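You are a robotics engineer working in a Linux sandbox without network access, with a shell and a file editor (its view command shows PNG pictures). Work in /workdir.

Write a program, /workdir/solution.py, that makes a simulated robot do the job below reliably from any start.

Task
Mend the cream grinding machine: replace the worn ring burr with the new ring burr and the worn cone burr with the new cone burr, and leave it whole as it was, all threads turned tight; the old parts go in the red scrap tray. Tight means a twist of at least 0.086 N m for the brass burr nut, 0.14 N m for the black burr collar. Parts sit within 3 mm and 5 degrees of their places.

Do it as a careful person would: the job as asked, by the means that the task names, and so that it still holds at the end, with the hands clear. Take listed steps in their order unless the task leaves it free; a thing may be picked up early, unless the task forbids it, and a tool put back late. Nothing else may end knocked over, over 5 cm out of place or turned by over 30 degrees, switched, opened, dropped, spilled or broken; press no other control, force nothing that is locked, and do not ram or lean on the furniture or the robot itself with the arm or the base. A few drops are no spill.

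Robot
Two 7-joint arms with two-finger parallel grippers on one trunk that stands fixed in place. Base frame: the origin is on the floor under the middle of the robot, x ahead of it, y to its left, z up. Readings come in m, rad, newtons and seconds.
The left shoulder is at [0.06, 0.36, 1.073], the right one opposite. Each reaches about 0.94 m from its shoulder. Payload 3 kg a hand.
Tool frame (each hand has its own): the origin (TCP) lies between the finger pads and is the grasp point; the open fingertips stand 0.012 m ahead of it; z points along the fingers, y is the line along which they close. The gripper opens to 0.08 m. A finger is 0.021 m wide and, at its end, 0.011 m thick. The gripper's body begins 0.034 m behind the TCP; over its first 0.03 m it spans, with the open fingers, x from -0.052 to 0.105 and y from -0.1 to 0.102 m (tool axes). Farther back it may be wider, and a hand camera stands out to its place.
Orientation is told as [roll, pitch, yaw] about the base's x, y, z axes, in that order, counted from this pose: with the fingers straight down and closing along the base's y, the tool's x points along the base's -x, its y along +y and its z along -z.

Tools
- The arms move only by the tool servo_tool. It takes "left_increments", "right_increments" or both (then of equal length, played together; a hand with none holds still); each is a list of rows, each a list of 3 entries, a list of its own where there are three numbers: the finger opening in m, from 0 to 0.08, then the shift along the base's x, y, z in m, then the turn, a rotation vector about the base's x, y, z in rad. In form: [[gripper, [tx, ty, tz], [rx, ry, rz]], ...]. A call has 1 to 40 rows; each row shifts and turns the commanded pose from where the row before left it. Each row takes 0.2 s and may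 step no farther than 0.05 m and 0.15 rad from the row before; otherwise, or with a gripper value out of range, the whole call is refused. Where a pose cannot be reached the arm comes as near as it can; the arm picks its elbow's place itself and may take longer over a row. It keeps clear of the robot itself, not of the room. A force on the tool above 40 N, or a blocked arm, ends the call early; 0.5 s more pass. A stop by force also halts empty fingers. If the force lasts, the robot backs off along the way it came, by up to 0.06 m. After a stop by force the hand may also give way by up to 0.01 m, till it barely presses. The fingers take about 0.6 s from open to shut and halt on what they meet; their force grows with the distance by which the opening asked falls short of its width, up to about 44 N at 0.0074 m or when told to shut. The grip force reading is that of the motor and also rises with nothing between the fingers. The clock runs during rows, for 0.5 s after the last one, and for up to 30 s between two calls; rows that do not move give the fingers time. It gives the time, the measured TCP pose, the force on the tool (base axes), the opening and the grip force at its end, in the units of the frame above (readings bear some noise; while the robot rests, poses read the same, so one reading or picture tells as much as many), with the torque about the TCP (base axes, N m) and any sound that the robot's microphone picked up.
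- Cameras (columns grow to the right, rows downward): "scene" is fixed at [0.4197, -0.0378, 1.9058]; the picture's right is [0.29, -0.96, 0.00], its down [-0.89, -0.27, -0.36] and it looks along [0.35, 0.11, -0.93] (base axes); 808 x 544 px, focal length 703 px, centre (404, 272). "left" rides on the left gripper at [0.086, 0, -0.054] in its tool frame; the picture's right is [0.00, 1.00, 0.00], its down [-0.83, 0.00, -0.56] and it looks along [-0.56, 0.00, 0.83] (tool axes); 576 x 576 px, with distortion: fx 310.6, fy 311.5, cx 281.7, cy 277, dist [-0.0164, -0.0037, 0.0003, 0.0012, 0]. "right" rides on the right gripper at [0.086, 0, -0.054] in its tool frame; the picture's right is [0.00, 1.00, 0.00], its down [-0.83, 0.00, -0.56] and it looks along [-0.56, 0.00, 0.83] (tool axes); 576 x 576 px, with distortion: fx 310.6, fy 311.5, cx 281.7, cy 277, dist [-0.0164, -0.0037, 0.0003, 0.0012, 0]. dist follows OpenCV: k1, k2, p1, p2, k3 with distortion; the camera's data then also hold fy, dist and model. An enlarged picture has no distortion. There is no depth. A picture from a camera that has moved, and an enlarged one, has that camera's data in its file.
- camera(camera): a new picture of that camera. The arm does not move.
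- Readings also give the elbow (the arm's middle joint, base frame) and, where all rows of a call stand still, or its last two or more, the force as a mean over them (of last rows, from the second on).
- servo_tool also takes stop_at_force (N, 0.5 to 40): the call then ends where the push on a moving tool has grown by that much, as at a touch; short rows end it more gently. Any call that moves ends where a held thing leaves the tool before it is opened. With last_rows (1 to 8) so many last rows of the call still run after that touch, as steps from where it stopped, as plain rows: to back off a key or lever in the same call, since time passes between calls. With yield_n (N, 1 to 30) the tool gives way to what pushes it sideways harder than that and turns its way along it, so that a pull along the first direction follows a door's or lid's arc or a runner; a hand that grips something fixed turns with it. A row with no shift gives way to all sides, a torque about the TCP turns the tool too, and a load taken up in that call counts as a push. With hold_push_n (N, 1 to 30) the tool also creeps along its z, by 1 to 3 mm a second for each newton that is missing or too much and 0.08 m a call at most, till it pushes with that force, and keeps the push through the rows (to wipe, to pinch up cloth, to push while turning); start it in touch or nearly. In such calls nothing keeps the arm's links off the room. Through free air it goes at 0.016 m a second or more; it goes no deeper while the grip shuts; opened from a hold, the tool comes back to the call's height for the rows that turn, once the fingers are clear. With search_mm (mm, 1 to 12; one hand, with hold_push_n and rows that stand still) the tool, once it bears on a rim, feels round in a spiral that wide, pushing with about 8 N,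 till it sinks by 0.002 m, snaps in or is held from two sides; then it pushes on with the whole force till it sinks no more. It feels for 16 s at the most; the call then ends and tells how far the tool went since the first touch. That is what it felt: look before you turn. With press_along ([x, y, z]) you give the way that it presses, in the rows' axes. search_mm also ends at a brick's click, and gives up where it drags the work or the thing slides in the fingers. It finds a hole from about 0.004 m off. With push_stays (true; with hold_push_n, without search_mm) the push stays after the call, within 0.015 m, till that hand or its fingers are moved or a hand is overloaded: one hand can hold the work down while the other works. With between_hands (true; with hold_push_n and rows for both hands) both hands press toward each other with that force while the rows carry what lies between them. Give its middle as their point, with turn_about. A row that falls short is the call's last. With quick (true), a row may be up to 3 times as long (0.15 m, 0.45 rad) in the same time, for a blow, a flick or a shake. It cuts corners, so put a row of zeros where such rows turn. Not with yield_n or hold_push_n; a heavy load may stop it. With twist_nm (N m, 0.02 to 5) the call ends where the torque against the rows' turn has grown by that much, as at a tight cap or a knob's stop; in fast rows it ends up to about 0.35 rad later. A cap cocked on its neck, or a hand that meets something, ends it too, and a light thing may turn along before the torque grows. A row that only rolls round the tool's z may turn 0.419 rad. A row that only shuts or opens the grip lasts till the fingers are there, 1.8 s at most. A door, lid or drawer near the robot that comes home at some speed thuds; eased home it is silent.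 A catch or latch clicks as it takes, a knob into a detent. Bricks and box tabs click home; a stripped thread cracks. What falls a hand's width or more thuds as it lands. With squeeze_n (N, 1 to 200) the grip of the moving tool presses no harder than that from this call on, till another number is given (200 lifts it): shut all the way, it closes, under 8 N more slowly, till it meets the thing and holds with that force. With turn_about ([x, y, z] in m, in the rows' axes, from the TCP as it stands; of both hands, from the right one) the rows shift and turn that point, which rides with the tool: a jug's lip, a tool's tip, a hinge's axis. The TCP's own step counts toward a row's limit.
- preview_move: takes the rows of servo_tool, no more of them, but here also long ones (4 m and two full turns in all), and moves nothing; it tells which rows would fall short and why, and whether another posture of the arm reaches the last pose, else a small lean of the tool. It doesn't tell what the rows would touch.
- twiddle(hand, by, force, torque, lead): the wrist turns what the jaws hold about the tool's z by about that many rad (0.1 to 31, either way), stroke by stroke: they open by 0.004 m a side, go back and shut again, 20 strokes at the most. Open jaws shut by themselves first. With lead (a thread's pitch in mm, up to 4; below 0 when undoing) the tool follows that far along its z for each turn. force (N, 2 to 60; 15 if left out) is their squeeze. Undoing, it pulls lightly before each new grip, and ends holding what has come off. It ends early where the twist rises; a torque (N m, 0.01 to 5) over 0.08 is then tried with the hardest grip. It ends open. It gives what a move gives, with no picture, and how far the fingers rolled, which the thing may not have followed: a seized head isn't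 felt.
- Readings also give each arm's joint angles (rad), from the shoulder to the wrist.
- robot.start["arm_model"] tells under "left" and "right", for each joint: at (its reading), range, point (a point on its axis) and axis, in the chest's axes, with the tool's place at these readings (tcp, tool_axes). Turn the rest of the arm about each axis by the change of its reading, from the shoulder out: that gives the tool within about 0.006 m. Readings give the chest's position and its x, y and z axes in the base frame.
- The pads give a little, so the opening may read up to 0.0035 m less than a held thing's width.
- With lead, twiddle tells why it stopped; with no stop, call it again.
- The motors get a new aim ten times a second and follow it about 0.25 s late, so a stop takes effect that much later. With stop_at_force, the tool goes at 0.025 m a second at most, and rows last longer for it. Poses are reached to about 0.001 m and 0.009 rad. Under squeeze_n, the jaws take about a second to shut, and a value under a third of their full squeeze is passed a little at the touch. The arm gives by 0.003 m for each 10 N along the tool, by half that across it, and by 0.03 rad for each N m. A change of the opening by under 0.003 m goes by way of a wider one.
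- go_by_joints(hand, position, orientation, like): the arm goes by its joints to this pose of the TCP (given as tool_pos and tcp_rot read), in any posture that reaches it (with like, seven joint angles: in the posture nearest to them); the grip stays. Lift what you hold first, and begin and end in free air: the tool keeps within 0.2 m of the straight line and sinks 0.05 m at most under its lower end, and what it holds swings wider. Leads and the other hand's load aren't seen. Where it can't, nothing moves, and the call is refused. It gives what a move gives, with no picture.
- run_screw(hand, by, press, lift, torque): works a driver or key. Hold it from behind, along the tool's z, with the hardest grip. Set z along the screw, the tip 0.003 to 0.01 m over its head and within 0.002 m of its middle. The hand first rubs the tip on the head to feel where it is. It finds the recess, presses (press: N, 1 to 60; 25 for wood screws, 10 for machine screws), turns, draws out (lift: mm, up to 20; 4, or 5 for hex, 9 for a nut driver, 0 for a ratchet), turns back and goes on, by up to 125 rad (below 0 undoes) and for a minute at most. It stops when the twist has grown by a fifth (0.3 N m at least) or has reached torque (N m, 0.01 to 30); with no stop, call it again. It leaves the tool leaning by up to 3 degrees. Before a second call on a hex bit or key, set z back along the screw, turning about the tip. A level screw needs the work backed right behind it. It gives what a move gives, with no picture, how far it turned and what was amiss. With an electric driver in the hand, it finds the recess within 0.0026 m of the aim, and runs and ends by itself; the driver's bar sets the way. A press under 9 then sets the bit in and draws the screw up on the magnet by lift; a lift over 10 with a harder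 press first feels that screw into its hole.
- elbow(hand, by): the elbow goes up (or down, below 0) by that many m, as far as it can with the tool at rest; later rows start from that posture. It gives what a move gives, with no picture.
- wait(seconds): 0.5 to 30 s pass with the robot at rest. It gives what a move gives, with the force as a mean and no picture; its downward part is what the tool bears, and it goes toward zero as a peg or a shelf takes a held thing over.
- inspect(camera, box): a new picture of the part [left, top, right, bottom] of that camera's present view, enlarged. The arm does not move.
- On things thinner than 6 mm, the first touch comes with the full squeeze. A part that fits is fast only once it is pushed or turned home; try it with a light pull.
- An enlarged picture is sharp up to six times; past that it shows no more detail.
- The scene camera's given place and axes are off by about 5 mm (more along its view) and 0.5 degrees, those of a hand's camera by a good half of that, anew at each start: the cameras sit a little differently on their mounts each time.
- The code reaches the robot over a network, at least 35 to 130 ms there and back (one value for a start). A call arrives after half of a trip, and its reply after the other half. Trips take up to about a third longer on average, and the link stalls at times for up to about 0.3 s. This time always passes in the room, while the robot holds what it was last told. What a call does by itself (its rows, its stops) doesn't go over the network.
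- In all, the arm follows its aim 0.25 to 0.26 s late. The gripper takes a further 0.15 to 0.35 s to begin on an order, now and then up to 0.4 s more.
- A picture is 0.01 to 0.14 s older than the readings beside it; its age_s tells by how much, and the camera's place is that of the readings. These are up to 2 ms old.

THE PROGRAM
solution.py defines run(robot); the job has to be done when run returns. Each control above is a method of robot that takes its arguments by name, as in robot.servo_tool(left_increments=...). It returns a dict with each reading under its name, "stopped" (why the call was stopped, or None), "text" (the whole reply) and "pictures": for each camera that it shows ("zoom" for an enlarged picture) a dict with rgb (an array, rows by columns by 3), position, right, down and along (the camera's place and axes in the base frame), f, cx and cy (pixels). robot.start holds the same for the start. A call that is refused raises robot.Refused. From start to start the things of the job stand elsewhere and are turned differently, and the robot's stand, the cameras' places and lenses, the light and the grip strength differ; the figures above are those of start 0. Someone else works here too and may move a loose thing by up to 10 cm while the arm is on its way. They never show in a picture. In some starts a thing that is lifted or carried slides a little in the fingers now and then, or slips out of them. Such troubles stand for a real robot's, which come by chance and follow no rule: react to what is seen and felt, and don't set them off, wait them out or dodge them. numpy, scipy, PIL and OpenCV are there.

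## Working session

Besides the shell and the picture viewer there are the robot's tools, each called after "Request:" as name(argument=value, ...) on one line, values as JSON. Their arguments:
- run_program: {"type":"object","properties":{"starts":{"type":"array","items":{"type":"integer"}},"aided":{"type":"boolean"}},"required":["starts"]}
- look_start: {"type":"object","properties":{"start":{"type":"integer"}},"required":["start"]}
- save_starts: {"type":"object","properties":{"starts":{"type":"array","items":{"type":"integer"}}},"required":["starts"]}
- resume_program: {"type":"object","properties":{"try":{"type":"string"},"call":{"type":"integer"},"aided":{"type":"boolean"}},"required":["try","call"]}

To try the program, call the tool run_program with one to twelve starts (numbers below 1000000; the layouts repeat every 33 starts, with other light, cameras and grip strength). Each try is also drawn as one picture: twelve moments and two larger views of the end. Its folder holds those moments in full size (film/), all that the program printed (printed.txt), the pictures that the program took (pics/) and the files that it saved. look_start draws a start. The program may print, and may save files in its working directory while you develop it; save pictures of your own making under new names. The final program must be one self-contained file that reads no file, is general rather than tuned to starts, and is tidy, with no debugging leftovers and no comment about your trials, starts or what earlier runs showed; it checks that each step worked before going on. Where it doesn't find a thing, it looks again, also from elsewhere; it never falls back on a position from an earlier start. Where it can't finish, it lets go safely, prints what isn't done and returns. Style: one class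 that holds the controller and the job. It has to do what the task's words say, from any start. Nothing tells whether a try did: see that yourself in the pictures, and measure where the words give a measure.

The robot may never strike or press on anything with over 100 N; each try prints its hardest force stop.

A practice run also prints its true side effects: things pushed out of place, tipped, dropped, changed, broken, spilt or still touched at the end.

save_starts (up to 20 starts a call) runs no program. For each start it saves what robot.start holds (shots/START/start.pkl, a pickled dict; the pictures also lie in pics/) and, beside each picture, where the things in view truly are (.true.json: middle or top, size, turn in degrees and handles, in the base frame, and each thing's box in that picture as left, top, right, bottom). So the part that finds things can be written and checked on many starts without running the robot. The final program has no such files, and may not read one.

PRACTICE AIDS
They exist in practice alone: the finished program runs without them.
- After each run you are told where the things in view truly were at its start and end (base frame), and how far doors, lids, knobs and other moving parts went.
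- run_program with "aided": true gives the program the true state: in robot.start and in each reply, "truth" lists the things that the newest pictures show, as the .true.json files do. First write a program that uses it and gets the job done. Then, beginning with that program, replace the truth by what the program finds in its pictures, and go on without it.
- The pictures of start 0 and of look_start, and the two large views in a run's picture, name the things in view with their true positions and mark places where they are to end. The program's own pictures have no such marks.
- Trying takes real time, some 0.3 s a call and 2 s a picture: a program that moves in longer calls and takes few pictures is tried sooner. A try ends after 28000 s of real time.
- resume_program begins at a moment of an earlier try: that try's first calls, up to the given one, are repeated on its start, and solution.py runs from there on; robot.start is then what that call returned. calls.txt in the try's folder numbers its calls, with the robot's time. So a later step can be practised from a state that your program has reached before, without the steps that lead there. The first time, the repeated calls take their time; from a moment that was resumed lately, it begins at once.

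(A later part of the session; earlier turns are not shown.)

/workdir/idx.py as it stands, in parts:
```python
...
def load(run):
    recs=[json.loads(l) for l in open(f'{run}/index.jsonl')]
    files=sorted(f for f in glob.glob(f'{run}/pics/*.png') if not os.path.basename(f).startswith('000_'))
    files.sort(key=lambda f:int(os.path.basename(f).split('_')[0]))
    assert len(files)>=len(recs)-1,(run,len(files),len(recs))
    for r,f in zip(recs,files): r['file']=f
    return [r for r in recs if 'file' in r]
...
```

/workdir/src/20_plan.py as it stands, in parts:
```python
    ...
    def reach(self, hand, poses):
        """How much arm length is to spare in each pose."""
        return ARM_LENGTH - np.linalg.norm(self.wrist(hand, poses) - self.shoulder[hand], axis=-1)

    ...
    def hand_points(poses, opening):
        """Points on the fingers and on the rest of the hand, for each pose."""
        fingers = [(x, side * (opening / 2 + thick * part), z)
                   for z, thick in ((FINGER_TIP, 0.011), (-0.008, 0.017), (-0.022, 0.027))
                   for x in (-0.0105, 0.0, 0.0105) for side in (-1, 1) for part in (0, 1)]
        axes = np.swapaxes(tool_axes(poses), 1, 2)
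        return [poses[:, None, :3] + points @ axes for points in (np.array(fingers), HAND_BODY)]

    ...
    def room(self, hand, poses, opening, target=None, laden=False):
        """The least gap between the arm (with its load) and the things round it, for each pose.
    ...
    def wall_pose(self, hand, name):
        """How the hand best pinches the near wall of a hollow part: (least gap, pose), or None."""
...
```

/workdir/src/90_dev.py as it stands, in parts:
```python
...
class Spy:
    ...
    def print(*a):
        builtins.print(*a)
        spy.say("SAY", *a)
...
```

```bash
cd /workdir && sed -n 566,680p runs/030_start384/log.txt | cut -c1-290
```

```text
    -> is_mistaken ['nut'] False
    -> find_on_machine ['right', 'nut'] True
BEGIN bring new ring machine
  #376 745.6 move>fetch>place_machine>look_at_machine>set_fingers l n1 p[0.601, 0.3381, 1.2755] e[1.0, 3.1, 2.5] r[0.002, 0.005, -0.007] F[0.15, -0.09, -0.14] T0.04 E[0.13, 0.36, 1.39] w0.0796 g0.1   cpu9.0
  #377 748.9 move>fetch>place_machine>look_at_machine>go>go r n13 p[0.5973, -0.326, 1.274] e[-2.7, -1.0, 1.0] r[-0.002, 0.003, 0.002] F[-0.45, -0.64, 0.33] T0.02 E[0.13, -0.36, 1.39] w0.0796 g0.1  
  #378 752.1 move>fetch>place_machine>look_at_machine>go l n13 p[0.7151, 0.0119, 0.9486] e[1.9, 1.9, 0.7] r[0.002, 0.007, -0.501] F[0.74, -0.11, -0.28] T0.01 E[0.31, 0.25, 1.25] w0.0796 g0.0  
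  #379 PIC 63 left zoom move>fetch>place_machine>look_at_machine>close_up
      locate ['seat', 'shaft', 'cone', 'nut'] (0.0015, 0.0003, 0.0001) foot [0.713  0.0102 0.7519] moved [-0.2  0.1 -0. ] lean 0.0 seen 0.87 
    -> place_machine ['left'] None 0.0
BEGIN drag left new ring wall_pose
  #380 754.4 move>fetch>drag>approach>set_fingers l n1 p[0.7152, 0.0121, 0.9489] e[2.0, 2.1, 1.0] r[0.002, 0.007, -0.501] F[0.18, -0.2, -0.14] T-0.01 E[0.31, 0.25, 1.25] w0.0498 g0.1  
  #381 760.9 move>fetch>drag>approach>go l n24 p[0.8177, 0.0333, 0.8375] e[0.5, 3.2, 1.6] r[0.466, -0.014, -3.053] F[0.18, -0.16, -0.45] T0.05 E[0.38, 0.31, 1.1] w0.0498 g0.1  
  #382 PIC 64 left zoom move>fetch>drag>approach>look_at>close_up
      locate ['ring'] (0.004, 0.002, 0.05) foot [0.8192 0.008  0.7519] moved [-0.   0.1  0.2] lean 0.4 seen 1.0 
    -> has_colour ['new ring'] True
    -> is_mistaken ['new ring'] False
      locate ['ring'] (0.002, 0.0005, 0.001) foot [0.8194 0.0081 0.752 ] moved [0.2 0.1 0.1] lean 0.0 seen 0.99 
    -> look_at ['left', 'new ring'] True
  #383 763.9 elbow {'hand': 'left', 'by': 0.1} p[0.8175, 0.0335, 0.8384] aim[0.8172 0.0301 0.8359] E[0.3825, 0.3121, 1.0956] -> [0.3741, 0.2904, 1.1172] ['left hand out of reach, approached as far as the arm can: row 1']
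  #384 765.1 move>fetch>drag>approach>go l n3 p[0.819, 0.0337, 0.8392] e[1.3, 3.3, 2.6] r[0.447, -0.003, -3.061] F[0.19, 0.07, 0.17] T0.01 E[0.38, 0.29, 1.11] w0.0498 g0.1  
  #385 PIC 65 left zoom move>fetch>drag>approach>look_at>close_up
      locate ['ring'] (0.004, 0.002, 0.05) foot [0.8189 0.008  0.7519] moved [-0.6 -0.1 -0.2] lean 0.4 seen 0.99 
    -> has_colour ['new ring'] True
    -> is_mistaken ['new ring'] False
      locate ['ring'] (0.002, 0.0005, 0.001) foot [0.8191 0.0081 0.752 ] moved [0.2 0.1 0.1] lean 0.0 seen 0.99 
    -> look_at ['left', 'new ring'] True
  #386 769.4 move>fetch>drag>approach>go l n9 p[0.825, 0.0335, 0.8385] e[6.2, 2.9, 2.6] r[0.495, 0.031, -3.133] F[0.25, -0.09, -0.42] T0.02 E[0.38, 0.29, 1.1] w0.0498 g0.0   cpu1.7
  #387 PIC 66 left zoom move>fetch>drag>approach>look_at>close_up
      locate ['ring'] (0.004, 0.002, 0.05) foot [0.8192 0.0081 0.7518] moved [ 0.1 -0.  -0.3] lean 0.4 seen 0.99 
    -> has_colour ['new ring'] True
    -> is_mistaken ['new ring'] False
      locate ['ring'] (0.002, 0.0005, 0.001) foot [0.8194 0.0083 0.7519] moved [0.3 0.1 0. ] lean 0.0 seen 0.99 
    -> look_at ['left', 'new ring'] True
  #388 772.0 move>fetch>drag>set_fingers l n1 p[0.825, 0.0335, 0.8387] e[6.2, 2.9, 2.8] r[0.495, 0.031, -3.133] F[0.15, 0.01, 0.4] T0.04 E[0.38, 0.29, 1.1] w0.0221 g0.0  
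  #389 773.3 move>fetch>drag>feel_down>home_in l n3 p[0.8239, 0.0345, 0.8388] e[4.8, 3.8, 2.9] r[0.495, 0.031, -3.133] F[0.06, -0.33, 0.03] T0.0 E[0.38, 0.29, 1.1] w0.0202 g0.1  
  #390 774.3 move>fetch>drag>feel_down>home_in>trim l n2 p[0.8191, 0.0314, 0.8359] e[3.8, 3.8, 2.4] r[0.495, 0.031, -3.133] F[0.4, 0.5, -0.7] T0.0 E[0.38, 0.29, 1.11] w0.0202 g0.0  
  #391 775.9 move>fetch>drag>feel_down>feel l n9 p[0.8159, 0.0302, 0.823] e[0.6, 2.6, 31.1] r[0.494, 0.031, -3.133] F[0.4, -0.1, -0.3] T-0.01 E[0.38, 0.29, 1.1] w0.0202 g0.1 {'stop_at_force': 4.0} stopped in row 5 (left hand): the force on the tool changed by as much as was asked; the comm
  #392 778.0 move>fetch>drag>back_up l n7 p[0.8169, 0.0316, 0.8817] e[1.6, 4.0, -1.3] r[0.495, 0.031, -3.133] F[0.05, 0.19, 0.12] T0.02 E[0.37, 0.3, 1.14] w0.0202 g0.2  
  #393 PIC 67 left zoom move>find>look_at>close_up
      locate ['ring'] (0.004, 0.002, 0.05) foot [0.8193 0.0079 0.7517] moved [-0.1 -0.4 -0.3] lean 0.4 seen 1.0 
    -> has_colour ['new ring'] True
    -> is_mistaken ['new ring'] False
      locate ['ring'] (0.002, 0.0005, 0.001) foot [0.8196 0.008  0.7519] moved [ 0.2  0.1 -0. ] lean 0.0 seen 1.0 
    -> look_at ['left', 'new ring'] True
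  #394 779.2 move>take_stock>place_machine>look_at_machine>set_fingers r n1 p[0.5973, -0.3258, 1.2738] e[-2.7, -0.8, 0.8] r[-0.002, 0.003, 0.004] F[-0.04, -0.17, -0.37] T-0.02 E[0.13, -0.36, 1.39] w0.0796 g0.1  
  #395 784.9 move>take_stock>place_machine>look_at_machine>go>go l n25 p[0.5988, 0.3359, 1.2726] e[-1.2, 0.9, -0.4] r[0.0, 0.005, -0.007] F[-0.02, 0.36, 0.16] T0.01 E[0.13, 0.36, 1.39] w0.0202 g0.1  
  #396 788.1 move>take_stock>place_machine>look_at_machine>go r n13 p[0.7109, 0.0062, 0.9502] e[-2.1, -4.0, 2.3] r[-0.002, 0.003, 0.518] F[0.69, 0.68, -0.1] T0.0 E[0.29, -0.2, 1.24] w0.0796 g0.1  
  #397 PIC 68 right zoom move>take_stock>place_machine>look_at_machine>close_up
      locate ['seat', 'shaft', 'cone', 'nut'] (0.0015, 0.0003, 0.0001) foot [0.7135 0.0102 0.752 ] moved [0.5 0.1 0.1] lean 0.0 seen 0.88 
  #398 790.6 move>take_stock>place_machine>look_round>go r n7 p[0.6791, -0.1596, 1.0576] e[-3.6, -0.2, 0.5] r[0.002, 0.305, 0.007] F[-0.16, -0.56, 0.58] T-0.02 E[0.28, -0.26, 1.3] w0.0796 g0.2  
  #399 PIC 69 right right move>take_stock>place_machine>look_round>picture
  #400 793.2 move>take_stock>place_machine>look_round>go>go r n9 p[0.5976, -0.3291, 1.2725] e[-2.4, -4.1, -0.5] r[-0.005, 0.004, 0.005] F[-0.04, -0.36, 0.18] T0.02 E[0.13, -0.36, 1.39] w0.0796 g0.1  
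  #401 795.7 move>take_stock>place_machine>look_round>go l n9 p[0.6839, 0.1823, 1.0614] e[0.1, 2.3, 3.6] r[0.002, 0.302, -0.002] F[0.14, -0.38, -0.61] T0.03 E[0.28, 0.3, 1.3] w0.0202 g0.0  
  #402 PIC 70 left left move>take_stock>place_machine>look_round>picture
      fit_flat [0.7115 0.0102 0.7519] [0.    0.652]
    -> place_machine ['right'] None 0.0
  #403 798.5 move>take_stock>viewpoints>look_over>go>go l n9 p[0.601, 0.3356, 1.27] e[1.0, 0.6, -3.0] r[0.002, 0.007, -0.007] F[-0.07, 0.02, 0.6] T0.04 E[0.13, 0.36, 1.39] w0.0202 g0.1  
  #404 801.4 move>take_stock>viewpoints>look_over>go r n11 p[0.7226, -0.2493, 0.9468] e[-3.6, -1.3, 1.1] r[0.0, 0.003, 0.169] F[0.47, -0.01, -0.4] T0.0 E[0.27, -0.28, 1.31] w0.0796 g0.0  
  #405 PIC 71 right right move>take_stock>picture
      fit_flat [ 0.8084 -0.236   0.7519] [-0.    0.66]
    -> spot_tray [] True
BEGIN search new ring [0.8196 0.008  0.7519]
  #406 804.7 move>take_stock>search>viewpoints>look_over>go>go r n11 p[0.595, -0.3247, 1.2751] e[-5.0, 0.3, 2.1] r[0.0, 0.0, 0.003] F[-0.75, -0.38, 0.36] T-0.01 E[0.13, -0.36, 1.39] w0.0796 g0.2  
  #407 810.9 move>take_stock>search>viewpoints>look_over>go l n28 p[0.7894, 0.0228, 0.9623] e[-0.5, 2.3, 1.6] r[-0.005, 0.558, 2.742] F[-0.05, -0.06, -0.11] T0.0 E[0.32, 0.3, 1.26] w0.0797 g0.0  
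  #408 PIC 72 left zoom move>take_stock>search>look_at>close_up
      locate ['ring'] (0.004, 0.002, 0.05) foot [0.82   0.0084 0.7515] moved [ 0.4  0.4 -0.4] lean 1.7 seen 1.0 
    -> has_colour ['new ring'] True
    -> is_mistaken ['new ring'] False
      locate ['ring'] (0.002, 0.0005, 0.001) foot [0.8194 0.0081 0.7517] moved [-0.6 -0.3 -0.2] lean 0.0 seen 1.0 
    -> look_at ['left', 'new ring'] True
    -> search ['new ring'] None
BEGIN search hopper [ 0.6494 -0.1574  0.7518]
  #409 812.4 elbow {'hand': 'left', 'by': 0.1} p[0.7893, 0.0237, 0.9615] aim[0.7899 0.0205 0.9607] E[0.3226, 0.2957, 1.2551] -> [0.3117, 0.2719, 1.2592] ['left hand out of reach, approached as far as the arm can: row 1']
  #410 818.7 move>take_stock>search>viewpoints>look_over>go>go l n28 p[0.6012, 0.3383, 1.2715] e[1.2, 3.3, -1.5] r[-0.002, 0.005, -0.004] F[-0.32, 0.1, 0.13] T-0.03 E[0.13, 0.36, 1.39] w0.0797 g0.1  
  #411 821.3 move>take_stock>search>viewpoints>look_over>go r n10 p[0.6276, -0.1621, 0.9656] e[-1.2, 2.0, 4.2] r[0.002, 0.304, 0.334] F[-0.12, 0.59, -0.69] T0.02 E[0.25, -0.26, 1.32] w0.0796 g0.0  
  #412 PIC 73 right zoom move>take_stock>search>look_at>close_up
      locate ['hopper'] (0.004, 0.002, 0.05) foot [ 0.6494 -0.1571  0.7514] moved [ 0.   0.3 -0.5] lean 0.1 seen 0.94 
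    -> has_colour ['hopper'] True
    -> is_mistaken ['hopper'] False
      locate ['hopper'] (0.002, 0.0005, 0.001) foot [ 0.6495 -0.1571  0.7515] moved [ 0.1  0.  -0.4] lean 0.0 seen 0.94 
    -> look_at ['right', 'hopper'] True
    -> search ['hopper'] None
BEGIN search collar [0.6254 0.1773 0.7516]
  #413 824.4 move>take_stock>search>viewpoints>look_over>go>go r n10 p[0.5972, -0.3266, 1.2747] e[-2.8, -1.6, 1.7] r[-0.002, 0.004, 0.004] F[-0.46, -0.35, 0.37] T0.01 E[0.13, -0.36, 1.39] w0.0796 g0.0  
  #414 827.0 move>take_stock>search>viewpoints>look_over>go l n10 p[0.6061, 0.1857, 0.9639] e[0.3, 2.4, 2.0] r[0.0, 0.307, -0.314] F[0.28, -0.29, -0.71] T0.01 E[0.23, 0.27, 1.34] w0.0797 g0.1  
  #415 PIC 74 left zoom move>take_stock>search>look_at>close_up
      locate ['collar'] (0.004, 0.002, 0.05) foot [0.6256 0.1763 0.7509] moved [ 0.2 -0.9 -0.7] lean 0.1 seen 0.94 
    -> has_colour ['collar'] True
    -> is_mistaken ['collar'] False
      locate ['collar'] (0.002, 0.0005, 0.001) foot [0.6254 0.1764 0.7515] moved [-0.2  0.1 -0.4] lean 0.0 seen 0.96 
    -> look_at ['left', 'collar'] True
    -> search ['collar'] None
BEGIN search worn ring [ 0.8079 -0.2707  0.7558]
  #416 830.2 move>take_stock>search>viewpoints>look_over>go>go l n10 p[0.6031, 0.337, 1.2736] e[3.1, 2.0, 0.6] r[-0.003, 0.005, -0.004] F[0.02, 0.33, 0.71] T0.0 E[0.13, 0.36, 1.39] w0.0797 g0.1  
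  #417 832.8 move>take_stock>search>viewpoints>look_over>go r n10 p[0.7233, -0.2826, 0.9493] e[-2.5, -2.4, -0.3] r[-0.004, 0.004, 0.124] F[0.78, 0.06, -0.95] T-0.03 E[0.27, -0.28, 1.31] w0.0796 g0.0  
  #418 PIC 75 right zoom move>take_stock>search>look_at>close_up
      locate ['ring'] (0.004, 0.002, 0.05) foot [ 0.8084 -0.2711  0.7553] moved [ 0.5 -0.4 -0.5] lean 0.2 seen 0.99 
    -> has_colour ['worn ring'] True
    -> is_mistaken ['worn ring'] False
      locate ['ring'] (0.002, 0.0005, 0.001) foot [ 0.8081 -0.2712  0.7556] moved [-0.3 -0.1 -0.3] lean 0.0 seen 0.99 
    -> look_at ['right', 'worn ring'] True
    -> search ['worn ring'] None
BEGIN search worn cone [ 0.8085 -0.2078  0.756 ]
  #419 834.7 move>take_stock>search>viewpoints>look_over>go r n4 p[0.7254, -0.2266, 0.9511] e[-2.1, -2.7, 1.3] r[-0.002, 0.006, 0.2] F[-0.2, 0.52, -0.03] T-0.01 E[0.27, -0.27, 1.3] w0.0796 g0.1  
  #420 PIC 76 right zoom move>take_stock>search>look_at>close_up
      locate ['cone'] (0.004, 0.002, 0.05) foot [ 0.8083 -0.2076  0.7555] moved [-0.2  0.3 -0.4] lean 0.4 seen 0.92 
    -> has_colour ['worn cone'] True
    -> is_mistaken ['worn cone'] False
      locate ['cone'] (0.002, 0.0005, 0.001) foot [ 0.8082 -0.2076  0.7558] moved [-0.1 -0.  -0.1] lean 0.0 seen 0.92 
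    -> look_at ['right', 'worn cone'] True
    -> search ['worn cone'] None
  #421 845.8 move>fetch>place_machine>look_at_machine>set_fingers l n1 p[0.6034, 0.3371, 1.2733] e[3.4, 2.1, 0.3] r[-0.003, 0.005, -0.004] F[0.18, -0.21, -0.04] T0.02 E[0.13, 0.36, 1.39] w0.0797 g0.2   cpu10.1
  #422 848.6 move>fetch>place_machine>look_at_machine>go>go r n11 p[0.5964, -0.3205, 1.2729] e[-3.6, 4.5, -0.1] r[-0.002, 0.005, 0.005] F[-0.62, -0.09, 0.43] T0.01 E[0.13, -0.36, 1.39] w0.0796 g0.1  
  #423 851.9 move>fetch>place_machine>look_at_machine>go l n13 p[0.7137, 0.0161, 0.9503] e[0.2, 5.9, 2.4] r[0.002, 0.003, -0.497] F[0.34, -0.5, -0.44] T0.02 E[0.29, 0.21, 1.25] w0.0797 g0.1  
  #424 PIC 77 left zoom move>fetch>place_machine>look_at_machine>close_up
```

```bash
cd /workdir && grep -n "#391 " runs/030_start384/log.txt | cut -c1-900; awk 'NR>680' runs/030_start384/log.txt | grep -E "BEGIN drag|BEGIN pick|feel_down|SAY" | cut -c1-260 | head -30; ls runs | grep -E "start(21|54|87|120|153|186|219|252|285|318|351)$"; cat c.sh; cat pv.py | head -20
```

```text
602:  #391 775.9 move>fetch>drag>feel_down>feel l n9 p[0.8159, 0.0302, 0.823] e[0.6, 2.6, 31.1] r[0.494, 0.031, -3.133] F[0.4, -0.1, -0.3] T-0.01 E[0.38, 0.29, 1.1] w0.0202 g0.1 {'stop_at_force': 4.0} stopped in row 5 (left hand): the force on the tool changed by as much as was asked; the commanded pose now lies on the row's line, as far along as the tool got
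BEGIN drag left new ring wall_pose
  #431 871.3 move>fetch>drag>feel_down>home_in l n3 p[0.8202, 0.0338, 0.8383] e[1.3, 3.3, 2.6] r[0.496, 0.033, -3.135] F[-0.05, 0.12, -0.01] T0.0 E[0.38, 0.29, 1.11] w0.0199 g0.1  
  #432 872.4 move>fetch>drag>feel_down>home_in>trim l n2 p[0.819, 0.0317, 0.8352] e[1.2, 3.9, 1.6] r[0.496, 0.025, -3.126] F[0.7, -0.6, -0.6] T0.0 E[0.38, 0.29, 1.11] w0.0199 g0.0  
  #433 873.4 move>fetch>drag>feel_down>home_in>trim l n2 p[0.8188, 0.0304, 0.8348] e[1.0, 3.3, 0.9] r[0.494, 0.025, -3.126] F[1.0, -0.4, -0.2] T-0.02 E[0.38, 0.29, 1.11] w0.0199 g0.0  
  #434 875.9 move>fetch>drag>feel_down>feel l n9 p[0.8187, 0.0307, 0.7932] e[0.9, 3.6, -0.1] r[0.496, 0.025, -3.126] F[-0.7, 0.0, 0.2] T0.0 E[0.38, 0.28, 1.08] w0.0199 g0.0 {'stop_at_force': 4.0} 
  #435 876.9 move>fetch>drag>feel_down>trim l n2 p[0.8189, 0.0305, 0.7939] e[1.0, 3.6, -0.3] r[0.485, 0.025, -3.136] F[-0.5, 0.3, 0.3] T0.01 E[0.38, 0.28, 1.08] w0.0199 g0.1  
  #436 878.0 move>fetch>drag>feel_down>trim l n2 p[0.8188, 0.0304, 0.7937] e[0.9, 3.5, -0.7] r[0.492, 0.024, -3.129] F[-0.2, -0.4, -0.2] T0.0 E[0.38, 0.28, 1.08] w0.0199 g0.1  
  #437 879.6 move>fetch>drag>feel_down>feel l n4 p[0.8191, 0.0314, 0.7789] e[1.2, 4.5, 2.5] r[0.492, 0.024, -3.129] F[0.3, -0.1, 0.3] T0.01 E[0.38, 0.28, 1.06] w0.0199 g0.0 {'stop_at_force': 4.0} stopped in row 4 (left hand): the force on the tool changed by a
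SAY neither hand can get at the new ring where it seems to be
BEGIN pick left new ring pick_pose
SAY stopped: the new ring is nowhere to be seen within reach
SAY not done: the new ring to the machine, the collar to the machine, the hopper to the machine
017_start120
017_start153
019_start120
019_start21
019_start54
019_start87
021_start186
021_start219
023_start219
024_start285
027_start351
028_start351
#!/bin/bash
# c.sh run first last : compact log lines between two call numbers
f=$(ls -d runs/$1 | tail -1)/log.txt
awk -v a=$2 -v b=$3 '/^  #/{n=substr($1,2)+0} n>=a && n<=b' $f | sed -E "s/(fetch|put_down|lift_off|fit|set_down|pick|find)>([a-z_]+>[a-z_])/\2/; s/(fetch|put_down|lift_off|fit|set_down|pick|find)>([a-z_]+>[a-z_])/\2/; s/>set_fingers//; s/>close_up//; s/; the commanded pose is now the measured one//; s/the force on the tool changed by as much as was asked/F/; s/the torque grew by the amount asked/T/; s/stopped in row/row/; s/ \((left|right) hand\)//; s/\{.*\} //; s/, /,/g; s/\(0\.[0-9]*,0\.[0-9]*,0\.[0-9]*\) foot/foot/; s/ burr//g; s/^ +//" | cut -c1-${W:-200}
# pv.py out cols size run:k run:k ...
import sys, glob, idx, cv2, numpy as np
out,cols,size=sys.argv[1],int(sys.argv[2]),int(sys.argv[3])
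ims=[]
for a in sys.argv[4:]:
    run,ks=a.split(':'); run=sorted(glob.glob('runs/'+run))[-1]; recs=idx.load(run)
    for k in ks.split(','):
        r=recs[int(k)]; im=cv2.imread(r['file'])
        if r['hand']!='scene': im=im[::-1,::-1].copy()
        s=size/max(im.shape[:2]); im=cv2.resize(im,None,fx=s,fy=s,interpolation=cv2.INTER_AREA if s<1 else cv2.INTER_CUBIC)
        c=np.zeros((size,size,3),np.uint8); c[:im.shape[0],:im.shape[1]]=im[:size,:size]
        t=f"{run[5:].replace('start','')}:{k} {r['hand'][0]} {r['tag'].replace('>close_up','').split('>')[-1]}"
        cv2.putText(c,t,(4,14),0,0.45,(0,0,0),3); cv2.putText(c,t,(4,14),0,0.45,(0,255,255),1); ims.append(c)
while len(ims)%cols: ims.append(np.zeros_like(ims[0]))
cv2.imwrite(out,np.vstack([np.hstack(ims[i:i+cols]) for i in range(0,len(ims),cols)]))
```

```bash
cd /workdir && W=330 bash c.sh 030_start384 428 441; for r in 019_start21 019_start54 019_start87 019_start120 021_start186 021_start219 023_start219 024_start285 027_start351 028_start351; do echo == $r; grep -E "BEGIN drag|drag>feel_down>feel|drag>travel|drag l|drag r" runs/$r/log.txt | sed -E 's/move>fetch>//; s/\{.*\}//' | cut -c1-200; done
```

```text
#428 865.8 move>drag>approach>go l n9 p[0.82,0.0335,0.8393] e[1.1,3.2,3.6] r[0.496,0.033,-3.135] F[0.18,-0.12,-0.26] T0.05 E[0.38,0.29,1.11] w0.05 g0.2   cpu2.1
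#429 PIC 79 left zoom move>drag>approach>look_at
locate ['ring'] foot [0.8189 0.0079 0.7517] moved [-0.3  0.  -0.2] lean 0.3 seen 1.0 
-> has_colour ['new ring'] True
-> is_mistaken ['new ring'] False
locate ['ring'] foot [0.8192 0.0081 0.7519] moved [0.3 0.2 0. ] lean 0.0 seen 1.0 
-> look_at ['left','new ring'] True
#430 870.1 move>drag l n1 p[0.8201,0.0337,0.8392] e[1.2,3.4,3.5] r[0.496,0.033,-3.135] F[-0.07,0.13,0.09] T0.02 E[0.38,0.29,1.11] w0.0199 g0.1  
#431 871.3 move>drag>feel_down>home_in l n3 p[0.8202,0.0338,0.8383] e[1.3,3.3,2.6] r[0.496,0.033,-3.135] F[-0.05,0.12,-0.01] T0.0 E[0.38,0.29,1.11] w0.0199 g0.1  
#432 872.4 move>drag>feel_down>home_in>trim l n2 p[0.819,0.0317,0.8352] e[1.2,3.9,1.6] r[0.496,0.025,-3.126] F[0.7,-0.6,-0.6] T0.0 E[0.38,0.29,1.11] w0.0199 g0.0  
#433 873.4 move>drag>feel_down>home_in>trim l n2 p[0.8188,0.0304,0.8348] e[1.0,3.3,0.9] r[0.494,0.025,-3.126] F[1.0,-0.4,-0.2] T-0.02 E[0.38,0.29,1.11] w0.0199 g0.0  
#434 875.9 move>drag>feel_down>feel l n9 p[0.8187,0.0307,0.7932] e[0.9,3.6,-0.1] r[0.496,0.025,-3.126] F[-0.7,0.0,0.2] T0.0 E[0.38,0.28,1.08] w0.0199 g0.0 
#435 876.9 move>drag>feel_down>trim l n2 p[0.8189,0.0305,0.7939] e[1.0,3.6,-0.3] r[0.485,0.025,-3.136] F[-0.5,0.3,0.3] T0.01 E[0.38,0.28,1.08] w0.0199 g0.1  
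#436 878.0 move>drag>feel_down>trim l n2 p[0.8188,0.0304,0.7937] e[0.9,3.5,-0.7] r[0.492,0.024,-3.129] F[-0.2,-0.4,-0.2] T0.0 E[0.38,0.28,1.08] w0.0199 g0.1  
#437 879.6 move>drag>feel_down>feel l n4 p[0.8191,0.0314,0.7789] e[1.2,4.5,2.5] r[0.492,0.024,-3.129] F[0.3,-0.1,0.3] T0.01 E[0.38,0.28,1.06] w0.0199 g0.0 row 4: F; the commanded pose now lies on the row's line,as far along as the tool got
#438 881.6 move>drag>back_up l n7 p[0.8194,0.0305,0.8377] e[1.5,3.6,-1.2] r[0.492,0.024,-3.129] F[-0.07,0.19,0.37] T-0.02 E[0.38,0.29,1.11] w0.0199 g0.0  
#439 PIC 80 left zoom move>look_at
locate ['ring'] foot [0.8195 0.0085 0.7518] moved [ 0.3  0.5 -0.1] lean 0.4 seen 0.99 
-> has_colour ['new ring'] True
-> is_mistaken ['new ring'] False
locate ['ring'] foot [0.8197 0.0087 0.752 ] moved [0.3 0.1 0.1] lean 0.0 seen 0.99 
-> look_at ['left','new ring'] True
#440 883.0 move>take_stock>place_machine>look_at_machine r n1 p[0.5966,-0.3201,1.2728] e[-3.4,4.9,-0.2] r[-0.002,0.005,0.007] F[-0.06,0.01,0.31] T0.01 E[0.13,-0.36,1.39] w0.0796 g0.1  
#441 888.7 move>take_stock>place_machine>look_at_machine>go>go l n25 p[0.6012,0.3379,1.2742] e[1.2,2.9,1.2] r[0.004,0.003,-0.007] F[-0.34,0.07,0.4] T0.02 E[0.13,0.36,1.4] w0.0199 g0.1  
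== 019_start21
BEGIN drag left new ring
  #75 147.7 drag>feel_down>feel l n9 p[0.8198, 0.031, 0.7949] e[0.7, 0.6, 0.4] r[0.522, 0.003, 3.14] F[0.1, -1.2, 0.2] T0.01 E[0.38, 0.29, 1.05] w0.02 g0.0  
  #77 150.5 drag>feel_down>feel l n4 p[0.8254, 0.0312, 0.7898] e[6.8, 1.2, 14.5] r[0.525, 0.021, -3.137] F[0.1, -0.9, -0.8] T-0.01 E[0.38, 0.29, 1.04] w0.02 g0.1  the left forearm leant on something, 
BEGIN drag left new ring
  #86 172.9 drag>feel_down>feel l n9 p[0.8192, 0.0305, 0.7948] e[-1.4, -0.2, -2.6] r[0.468, -0.003, -3.129] F[0.3, -0.9, 0.3] T0.0 E[0.38, 0.29, 1.05] w0.0197 g0.1  hardest press of base, trunk or arm
  #87 174.3 drag>feel_down>feel l n4 p[0.8256, 0.0315, 0.7946] e[5.0, 0.8, 15.7] r[0.48, 0.012, -3.121] F[-0.5, -0.4, 0.1] T0.04 E[0.37, 0.28, 1.04] w0.0197 g0.0  the left forearm leant on something, 
BEGIN drag left new ring
  #96 196.8 drag>feel_down>feel l n9 p[0.8183, 0.0302, 0.7948] e[-0.5, -0.0, -2.6] r[0.463, -0.002, -3.128] F[-0.3, 0.6, -0.7] T0.0 E[0.38, 0.29, 1.05] w0.0198 g0.1  hardest press of base, trunk or ar
  #97 198.2 drag>feel_down>feel l n4 p[0.8251, 0.0307, 0.7948] e[6.3, 0.5, 15.9] r[0.482, 0.016, -3.126] F[0.7, -0.2, 0.7] T-0.02 E[0.37, 0.28, 1.04] w0.0198 g0.1  the left forearm leant on something,
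BEGIN drag left new ring
  #106 216.9 drag>feel_down>feel l n9 p[0.8188, 0.0301, 0.7944] e[-1.3, -0.5, -2.4] r[0.504, 0.0, -3.129] F[0.3, -0.2, -0.4] T-0.01 E[0.38, 0.29, 1.06] w0.0198 g0.0  hardest press of base, trunk or ar
  #107 218.5 drag>feel_down>feel l n4 p[0.825, 0.0315, 0.7913] e[4.9, 0.9, 13.0] r[0.512, 0.015, -3.128] F[-0.7, 0.5, 0.5] T0.05 E[0.38, 0.29, 1.04] w0.0198 g0.0  the left forearm leant on something, 
== 019_start54
BEGIN drag left new ring
  #76 146.8 drag>feel_down>feel l n9 p[0.8191, 0.0307, 0.7957] e[-0.3, -0.0, -0.0] r[0.513, 0.025, 3.103] F[0.2, -0.4, 0.8] T0.05 E[0.38, 0.29, 1.06] w0.0201 g0.1  
  #78 149.5 drag>feel_down>feel l n4 p[0.8247, 0.029, 0.7913] e[4.6, -1.2, 15.6] r[0.517, 0.038, 3.11] F[-0.4, -0.8, 0.3] T-0.01 E[0.38, 0.28, 1.04] w0.0201 g0.0  the left forearm leant on something, 
BEGIN drag left new ring
  #88 174.2 drag>feel_down>feel l n9 p[0.8175, 0.0305, 0.7947] e[-2.3, 0.7, -1.7] r[0.475, 0.002, -3.133] F[0.3, -0.4, -0.1] T0.0 E[0.38, 0.29, 1.06] w0.0202 g0.0  hardest press of base, trunk or arm 
  #90 176.7 drag>feel_down>feel l n4 p[0.8269, 0.0317, 0.7954] e[5.8, 2.1, 17.7] r[0.477, 0.01, -3.126] F[1.0, -1.2, -0.3] T0.01 E[0.37, 0.27, 1.04] w0.0202 g0.0  the left forearm leant on something, 
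BEGIN drag left new ring
  #100 205.7 drag>feel_down>feel l n9 p[0.8187, 0.03, 0.7939] e[-1.8, 0.3, -3.2] r[0.519, 0.005, -3.141] F[-0.5, 0.4, 0.5] T0.01 E[0.38, 0.3, 1.06] w0.0199 g0.1  hardest press of base, trunk or arm so
  #101 207.2 drag>feel_down>feel l n4 p[0.823, 0.0307, 0.7883] e[2.5, 1.0, 9.4] r[0.527, 0.014, -3.136] F[0.7, -0.1, -0.1] T0.0 E[0.37, 0.28, 1.04] w0.0199 g0.2  the left forearm leant on something, u
  #107 214.5 mend>fetch>drag l n30 p[0.822, 0.0346, 0.7846] e[3.0, -130.2, 2.5] r[0.522, 0.012, -3.136] F[-0.6, 0.2, -0.6] T0.03 E[0.38, 0.29, 1.05] w0.0003 g0.0  the left forearm leant on something, 
BEGIN drag left new ring
  #117 239.1 drag>feel_down>feel l n9 p[0.8174, 0.0229, 0.7951] e[-1.3, -1.0, 1.6] r[0.52, -0.005, -3.122] F[-0.7, -0.5, 0.0] T-0.02 E[0.38, 0.29, 1.06] w0.0199 g0.0  hardest press of base, trunk or a
  #120 242.7 drag>feel_down>feel l n4 p[0.8248, 0.0251, 0.7931] e[5.0, 0.2, 18.1] r[0.533, 0.012, -3.115] F[-0.1, 0.2, 0.5] T0.03 E[0.38, 0.28, 1.04] w0.0199 g0.1  the left forearm leant on something,
== 019_start87
BEGIN drag left new ring
  #52 94.8 drag>feel_down>feel l n9 p[0.8179, 0.0297, 0.7936] e[-2.3, -0.5, 0.1] r[0.504, 0.008, 3.126] F[0.2, -0.3, -1.2] T0.01 E[0.38, 0.29, 1.05] w0.02 g0.1  
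  #55 98.6 drag>feel_down>feel l n4 p[0.8267, 0.0313, 0.7915] e[6.2, 0.5, 16.2] r[0.517, 0.033, -3.14] F[-0.8, 0.6, 0.3] T-0.03 E[0.38, 0.29, 1.04] w0.02 g0.0  the left forearm leant on something, up 
BEGIN drag left new ring
  #64 120.1 drag>feel_down>feel l n9 p[0.8189, 0.0296, 0.7931] e[-1.0, -0.8, -3.5] r[0.517, -0.004, 3.142] F[0.3, 0.5, 0.8] T0.0 E[0.38, 0.29, 1.05] w0.0199 g0.2  hardest press of base, trunk or arm s
  #65 121.5 drag>feel_down>feel l n4 p[0.8232, 0.0312, 0.7871] e[3.3, 0.8, 8.1] r[0.527, 0.007, -3.135] F[-0.2, 0.4, 0.1] T0.0 E[0.38, 0.28, 1.03] w0.0199 g0.0  the left forearm leant on something, up
  #71 128.9 mend>fetch>drag l n35 p[0.8239, 0.0339, 0.7851] e[3.8, -155.8, 4.0] r[0.522, 0.002, -3.136] F[0.7, 1.3, -0.6] T-0.04 E[0.37, 0.28, 1.03] w0.0 g4.6  the left forearm leant on something, up 
BEGIN drag left new ring
  #81 154.8 drag>feel_down>feel l n9 p[0.8186, 0.0227, 0.7953] e[1.7, -0.2, 4.3] r[0.513, 0.002, -3.138] F[-0.6, 0.2, 0.0] T-0.02 E[0.38, 0.29, 1.05] w0.0201 g0.2  hardest press of base, trunk or arm 
  #83 157.4 drag>feel_down>feel l n4 p[0.8236, 0.0229, 0.7931] e[7.0, 0.0, 21.8] r[0.534, 0.012, -3.131] F[0.0, -0.4, -0.1] T-0.03 E[0.38, 0.28, 1.04] w0.0201 g0.1  the left forearm leant on something
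BEGIN drag left new ring
  #92 181.2 drag>feel_down>feel l n9 p[0.8164, 0.023, 0.7951] e[-1.9, 0.1, -2.5] r[0.515, 0.009, 3.133] F[0.7, 0.1, -0.3] T0.01 E[0.38, 0.29, 1.06] w0.0201 g0.1  hardest press of base, trunk or arm so
  #94 184.6 drag>feel_down>feel l n4 p[0.824, 0.0299, 0.8023] e[4.3, 7.5, 23.3] r[0.525, 0.024, 3.141] F[-0.9, 0.2, -0.4] T0.03 E[0.38, 0.29, 1.06] w0.0201 g0.1  the left forearm leant on something, u
== 019_start120
BEGIN drag left new ring
  #75 148.6 drag>feel_down>feel l n9 p[0.8184, 0.0304, 0.7941] e[-0.2, 0.4, -0.4] r[0.471, -0.002, -3.133] F[0.4, -0.4, 0.2] T0.01 E[0.38, 0.29, 1.05] w0.0201 g0.0  
  #76 150.2 drag>feel_down>feel l n4 p[0.824, 0.0309, 0.7935] e[5.4, 0.9, 17.0] r[0.484, 0.016, -3.126] F[0.3, 0.1, -0.1] T0.0 E[0.38, 0.28, 1.05] w0.0201 g0.0  the left forearm leant on something, up
BEGIN drag left new ring
  #85 173.3 drag>feel_down>feel l n9 p[0.8191, 0.0295, 0.7933] e[-0.8, -0.6, -2.6] r[0.502, 0.026, 3.108] F[0.4, 0.0, 0.4] T0.02 E[0.38, 0.3, 1.05] w0.0198 g0.1  hardest press of base, trunk or arm so
  #87 175.6 drag>feel_down>feel l n4 p[0.8237, 0.0305, 0.7886] e[3.1, -0.3, 10.7] r[0.52, 0.04, 3.105] F[0.2, -0.6, 0.2] T0.04 E[0.37, 0.28, 1.04] w0.0198 g0.0  the left forearm leant on something, up
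  #93 188.6 mend>fetch>drag l n33 p[0.8205, 0.1766, 0.7806] e[-1.9, -0.4, -2.6] r[0.511, 0.03, 3.108] F[0.6, 0.3, 0.4] T-0.02 E[0.38, 0.4, 1.09] w0.0 g5.0  the left forearm leant on something, up to 2
BEGIN drag left new ring
  #108 218.6 drag>feel_down>feel l n9 p[0.8194, 0.0287, 0.7948] e[-2.1, -0.7, -2.1] r[0.508, -0.002, -3.129] F[0.4, 0.2, -0.4] T-0.03 E[0.38, 0.29, 1.06] w0.0202 g0.0  hardest press of base, trunk or 
  #109 220.1 drag>feel_down>feel l n4 p[0.8258, 0.0305, 0.7952] e[4.3, 1.1, 17.7] r[0.52, 0.018, -3.119] F[-0.3, -0.7, -0.8] T-0.02 E[0.38, 0.29, 1.05] w0.0202 g0.1  the left forearm leant on somethin
BEGIN drag left new ring
  #118 243.6 drag>feel_down>feel l n9 p[0.8188, 0.028, 0.7941] e[-0.1, -0.9, -2.2] r[0.503, -0.017, -3.121] F[0.2, -0.2, -0.7] T0.01 E[0.38, 0.28, 1.05] w0.0199 g0.1  hardest press of base, trunk or a
  #119 245.1 drag>feel_down>feel l n4 p[0.8264, 0.0306, 0.7944] e[7.5, 1.7, 16.6] r[0.518, -0.004, -3.112] F[1.8, 0.5, 0.2] T-0.01 E[0.37, 0.27, 1.03] w0.0199 g0.0  the left forearm leant on something
== 021_start186
BEGIN drag left new ring
  #374 652.5 fetch>drag>feel_down>feel l n9 p[0.8193, 0.029, 0.7938] e[-0.1, -0.8, -0.9] r[0.506, 0.021, 3.108] F[0.2, 0.0, -0.4] T0.0 E[0.38, 0.29, 1.05] w0.0198 g0.1  
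  #377 655.8 fetch>drag>feel_down>feel l n4 p[0.819, 0.0287, 0.7755] e[-1.0, -1.6, -0.3] r[0.506, 0.03, 3.102] F[-0.7, -1.6, 0.9] T0.0 E[0.37, 0.28, 1.04] w0.0201 g0.2  
  #381 666.0 fetch>drag l n33 p[0.8182, 0.1765, 0.7777] e[-0.4, -0.3, 1.1] r[0.508, 0.024, 3.107] F[-1.0, -0.8, 2.6] T0.0 E[0.38, 0.4, 1.1] w0.0167 g6.8  
== 021_start219
== 023_start219
BEGIN drag left new ring
  #354 652.4 drag>feel_down>feel l n9 p[0.819, 0.0313, 0.7939] e[-2.7, 1.3, -1.3] r[0.464, 0.0, -3.133] F[-0.1, -0.5, 0.5] T-0.03 E[0.38, 0.29, 1.06] w0.0199 g0.0  the right forearm leant on something
  #356 655.0 drag>feel_down>feel l n4 p[0.8188, 0.0292, 0.7754] e[-2.7, 0.3, -2.1] r[0.475, 0.0, -3.126] F[-0.1, -0.3, 0.2] T0.04 E[0.38, 0.27, 1.04] w0.0199 g0.1  the right forearm leant on something
  #358 662.7 drag l n30 p[0.8164, 0.1639, 0.7778] e[-3.0, 0.7, 0.3] r[0.47, -0.002, -3.126] F[-0.3, -0.1, 1.3] T-0.02 E[0.38, 0.39, 1.1] w0.0166 g8.0  the right forearm leant on something, up to 12 N
== 024_start285
BEGIN drag left new ring
  #363 733.8 drag>feel_down>feel l n9 p[0.8191, 0.0295, 0.7955] e[0.0, -1.6, 0.8] r[0.468, 0.0, -3.131] F[-0.3, -1.2, 0.4] T0.03 E[0.38, 0.29, 1.05] w0.0198 g0.1  
  #365 736.6 drag>feel_down>feel l n4 p[0.8198, 0.0306, 0.7783] e[0.6, -0.9, 2.7] r[0.468, 0.0, -3.129] F[-0.7, -1.2, -0.4] T-0.02 E[0.38, 0.28, 1.03] w0.0198 g0.0  stopped in row 4 (left hand): the f
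BEGIN drag left new ring
  #405 826.8 drag>feel_down>feel l n9 p[0.8192, 0.0295, 0.7937] e[0.5, -1.4, -0.5] r[0.508, -0.001, -3.133] F[-1.0, -0.7, 0.5] T0.02 E[0.38, 0.29, 1.06] w0.0198 g0.0  
  #406 828.4 drag>feel_down>feel l n4 p[0.8193, 0.0309, 0.7765] e[0.6, -0.0, 0.1] r[0.508, -0.001, -3.133] F[-0.1, -0.8, -0.1] T0.0 E[0.38, 0.28, 1.04] w0.0203 g0.0  
  #408 836.3 drag l n30 p[0.8169, 0.1637, 0.7783] e[0.5, -1.1, 2.1] r[0.508, -0.001, -3.133] F[-1.4, 0.2, 2.9] T0.03 E[0.38, 0.39, 1.11] w0.0157 g9.1  
== 027_start351
== 028_start351
BEGIN drag left new ring wall_pose
  #461 990.4 drag>feel_down>feel l n9 p[0.8187, 0.0295, 0.7939] e[-0.4, -0.2, -0.3] r[0.492, 0.026, -3.127] F[1.2, -0.3, -0.9] T-0.02 E[0.38, 0.28, 1.08] w0.0199 g0.2  
  #462 991.9 drag>feel_down>feel l n4 p[0.8188, 0.0293, 0.7761] e[-0.3, -0.4, 0.1] r[0.492, 0.026, -3.127] F[-0.1, -1.1, 0.7] T0.01 E[0.38, 0.28, 1.06] w0.0198 g0.2  
  #464 1000.4 drag l n30 p[0.8176, 0.1635, 0.7786] e[0.7, -0.6, 2.8] r[0.496, 0.028, -3.128] F[-1.7, -2.1, 4.9] T-0.03 E[0.38, 0.36, 1.12] w0.0154 g8.4  
```

```bash
cd /workdir && cat idx.py | head -30; grep -n "neither hand" -B6 -A12 runs/030_start384/log.txt | cut -c1-170
```

```text
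import json, glob, os, numpy as np, cv2
def load(run):
    recs=[json.loads(l) for l in open(f'{run}/index.jsonl')]
    files=sorted(f for f in glob.glob(f'{run}/pics/*.png') if not os.path.basename(f).startswith('000_'))
    files.sort(key=lambda f:int(os.path.basename(f).split('_')[0]))
    assert len(files)>=len(recs)-1,(run,len(files),len(recs))
    for r,f in zip(recs,files): r['file']=f
    return [r for r in recs if 'file' in r]
if __name__=='__main__':
    import sys
    for r in load(sys.argv[1]): print(r['k'],r['call'],r['hand'],r['tag'],r['file'].split('/')[-1])
775-      locate ['cone'] (0.004, 0.002, 0.05) foot [ 0.808  -0.2077  0.7556] moved [-0.2 -0.1 -0.2] lean 0.4 seen 0.91 
776-    -> has_colour ['worn cone'] True
777-    -> is_mistaken ['worn cone'] False
778-      locate ['cone'] (0.002, 0.0005, 0.001) foot [ 0.808  -0.2077  0.7558] moved [-0.1 -0.  -0. ] lean 0.0 seen 0.91 
779-    -> look_at ['right', 'worn cone'] True
780-    -> search ['worn cone'] None
781:SAY neither hand can get at the new ring where it seems to be
782-BEGIN search new ring [0.6009 0.3365 0.7519]
783-  #467 965.6 move>find>search>viewpoints>look_over>go>go r n11 p[0.5995, -0.3179, 1.2716] e[-0.5, 7.1, -1.4] r[-0.002, 0.0, 0.007] F[-0.77, -0.16, 0.93] T0.0 E[0.13, 
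784-  #468 968.2 move>find>search>viewpoints>look_over>go l n10 p[0.5776, 0.3421, 0.9662] e[-2.8, 4.9, 4.0] r[0.0, 0.304, -0.045] F[0.19, -0.1, -0.48] T0.0 E[0.2, 0.31, 1
785-  #469 PIC 90 left left move>find>search>spot_part>picture
786-  #470 PIC 91 left zoom move>find>search>spot_part>look_at>close_up
787-      locate ['ring'] (0.006, 0.002, 0.05) foot [0.7968 0.5495 0.7387] moved [-10.1  -4.2  -1.2] lean 2.2 seen 0.24 
788-    -> has_colour ['new ring'] True
789-      locate ['ring'] (0.002, 0.002, 0.09) foot [0.7871 0.5753 0.7452] moved [0.1 0.1 0.1] lean 79.6 seen 0.52 
790-    -> look_at ['left', 'new ring'] False
791-  #471 PIC 92 left zoom move>find>search>spot_part>look_at>close_up cpu2.2
792-      locate ['ring'] (0.006, 0.002, 0.05) foot [0.5147 0.1047 0.74  ] moved [ 1.5 -1.7  0.1] lean 3.9 seen 0.26 
793-    -> has_colour ['new ring'] True
```

```bash
cd /workdir && cat src/05_pictures.py | tail -60; cat cover3.py | head -50
```

```text
    pixels = project(view, points)
    mask = np.zeros(view["rgb"].shape[:2], np.uint8)
    cv2.fillConvexPoly(mask, cv2.convexHull(np.c_[pixels.real, pixels.imag].astype(np.int32)), 1)
    return mask > 0


def blobs(likeness, radius):
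    """Indices and scores of the round patches of this radius (in cells), the best first."""
    means = []
    for size in (int(radius), int(1.8 * radius)):
        disc = cv2.getStructuringElement(cv2.MORPH_ELLIPSE, (2 * size + 1,) * 2).astype(np.float32)
        means.append(cv2.filter2D(likeness, -1, disc / disc.sum()))
    score = 1.9 * means[0] - 2.0 * means[1]
    peaks = (score == cv2.dilate(score, np.ones((2 * int(radius) + 1,) * 2))) & (score > 0.03)
    return sorted(zip(np.flatnonzero(peaks), score[peaks]), key=lambda pair: -pair[1])


def mount_error(sightings):
    """From several sightings (view, point) of one point: the point, and what is amiss with the
    camera's place and axes."""
    first = sightings[0][1]
    slopes, misses = [np.diag(1 / np.repeat([0.05, 0.003, 0.007], 3))], [np.zeros(9)]
    for view, point in sightings:
        seen = view["axes"] @ (point - view["eye"])
        ray = seen / np.linalg.norm(seen)
        weight = (np.eye(3) - 0.7 * np.outer(ray, ray)) / (0.0006 * np.linalg.norm(seen))
        slopes.append(weight @ np.hstack([view["axes"], -np.eye(3), np.cross(np.eye(3), seen).T]))
        misses.append(weight @ view["axes"] @ (point - first))
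    found = np.linalg.lstsq(np.vstack(slopes), np.concatenate(misses), rcond=None)[0]
    return first + found[:3], found[3:6], found[6:]


class BurrChange:
    """Drives the robot through the job."""

    def __init__(self, robot):
        self.robot = robot
        self.now = dict(robot.start)
        chest = np.array(self.now["chest position"])
        self.shoulder = {h: chest + self.now["arm_model"][h]["point"][0] for h in HANDS}
        self.lens = {camera: prepared(picture) for camera, picture in self.now["pictures"].items()}
        self.mount_error = {camera: (np.zeros(3), np.zeros(3)) for camera in self.lens}
        self.board_tint = {}
        self.aim = {h: self.measured(h) for h in HANDS}
        self.mount = {h: ((self.lens[h]["eye"] - self.aim[h][:3]) @ tool_axes(self.aim[h]),
                          self.lens[h]["axes"] @ tool_axes(self.aim[h])) for h in HANDS}
        self.rest = {}  # where each hand waits while the other works
        self.opening = {h: 0.08 for h in HANDS}
        self.held = {h: None for h in HANDS}
        self.slanted = {h: False for h in HANDS}  # whether the grip is not square to the part
        self.in_hand = {}  # foot and axis of the held part, in the tool frame
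        self.machine = self.board = self.tray = None
        self.machine_yaw = self.board_yaw = self.tray_yaw = self.hopper_yaw = 0.0
        self.fitted = list(OLD_BUILD)
        self.perched = {}  # foot of a part that is on the shaft but not home or not tight
        self.loose = {}  # foot and axis of the parts that lie about
        self.blocked = []  # points at which something unforeseen was felt
        self.failed_poses = {h: [] for h in HANDS}
        self.dead_ends = []  # places at which a part seemed to be, but no hand can get at it

import sys,time,numpy as np,solution as S,plantest
j=plantest.setup(int(sys.argv[1])); j.loose={}; j.fitted=['worn cone','nut']; name='worn ring'
for kind,axis in {'up':S.UP,'down':-S.UP,'d':np.array([.7071,.7071,0])}.items():
  for x in (0.02,0.01,0,-0.01,-0.02):
    row=''
    for y in (0.04,0.03,0.015,0,-0.015,-0.03,-0.04):
        spot=j.tray+(x,y,0.004); j.loose={name:S.resting(name,spot,axis)}
        row+='o' if j.pick_pose('right',name) else 'a' if j.awkward_pose('right',name) else '.'
    print(kind,x,row,flush=True)
```

```bash
cd /workdir && cat > t34.py <<'EOF'
import sys, idx, pickle, base64, numpy as np, solution as S, time
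np.set_printoptions(precision=4,suppress=True,linewidth=200)
def job(run,k):
    r=idx.load('runs/'+run)[k]
    j=object.__new__(S.BurrChange); j.__dict__.update(pickle.loads(base64.b64decode(r['state'])))
    return j
if __name__=='__main__':
  for k in (63,66,79,80,89):
    j=job('030_start384',k); j.blocked=[]
    t=time.time(); o=j.wall_pose('left','new ring')
    print(k,j.machine,j.loose['new ring'][0],o,round(time.time()-t,1))
    dw=j.drag_way; j.drag_way=lambda *a:1
    src=None
    o=j.wall_pose('left','new ring')
    if o:
        p=o[1][None]; print('   ',o,'reach',j.reach('left',p),'room',j.room('left',p,0.02,'new ring'),'tips',j.hand_points(p,0.02)[0][...,2].min()-0.752, dw('left','new ring',o[1]))
    else: print('    no pose')
EOF
python3 t34.py
```

```text
63 [0.7132 0.01   0.7519] [0.8192 0.0078 0.7517] (np.float64(0.000246059114941799), array([ 0.8189,  0.0302,  0.7756,  0.493 ,  0.025 , -3.1298])) 1.1
    (np.float64(0.000246059114941799), array([ 0.8189,  0.0302,  0.7756,  0.493 ,  0.025 , -3.1298])) reach [0.0067] room [0.0002] tips 0.0027918014644089384 [-0.002   0.1341  0.0002]
66 [0.713  0.0102 0.7519] [0.8191 0.0081 0.752 ] (np.float64(0.0004042741989072063), array([ 0.8188,  0.0306,  0.7759,  0.493 ,  0.025 , -3.1295])) 0.9
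    (np.float64(0.0004042741989072063), array([ 0.8188,  0.0306,  0.7759,  0.493 ,  0.025 , -3.1295])) reach [0.007] room [0.0004] tips 0.0030848533931570055 [-0.0019  0.1338 -0.0001]
79 [0.713  0.0102 0.7519] [0.8192 0.0079 0.7519] (np.float64(0.00030378141657128044), array([ 0.8189,  0.0303,  0.7757,  0.493 ,  0.025 , -3.1297])) 0.9
    (np.float64(0.00030378141657128044), array([ 0.8189,  0.0303,  0.7757,  0.493 ,  0.025 , -3.1297])) reach [0.0068] room [0.0003] tips 0.002921581575753285 [-0.002   0.1341  0.    ]
80 [0.713  0.0102 0.7519] [0.8192 0.0081 0.7519] (np.float64(0.00030957772385331594), array([ 0.8189,  0.0305,  0.7757,  0.493 ,  0.025 , -3.1295])) 1.2
    (np.float64(0.00030957772385331594), array([ 0.8189,  0.0305,  0.7757,  0.493 ,  0.025 , -3.1295])) reach [0.0068] room [0.0003] tips 0.0029712270903579086 [-0.002   0.1339 -0.    ]
89 [0.7133 0.0101 0.7519] [0.8195 0.0084 0.7518] None 0.8
    no pose
```

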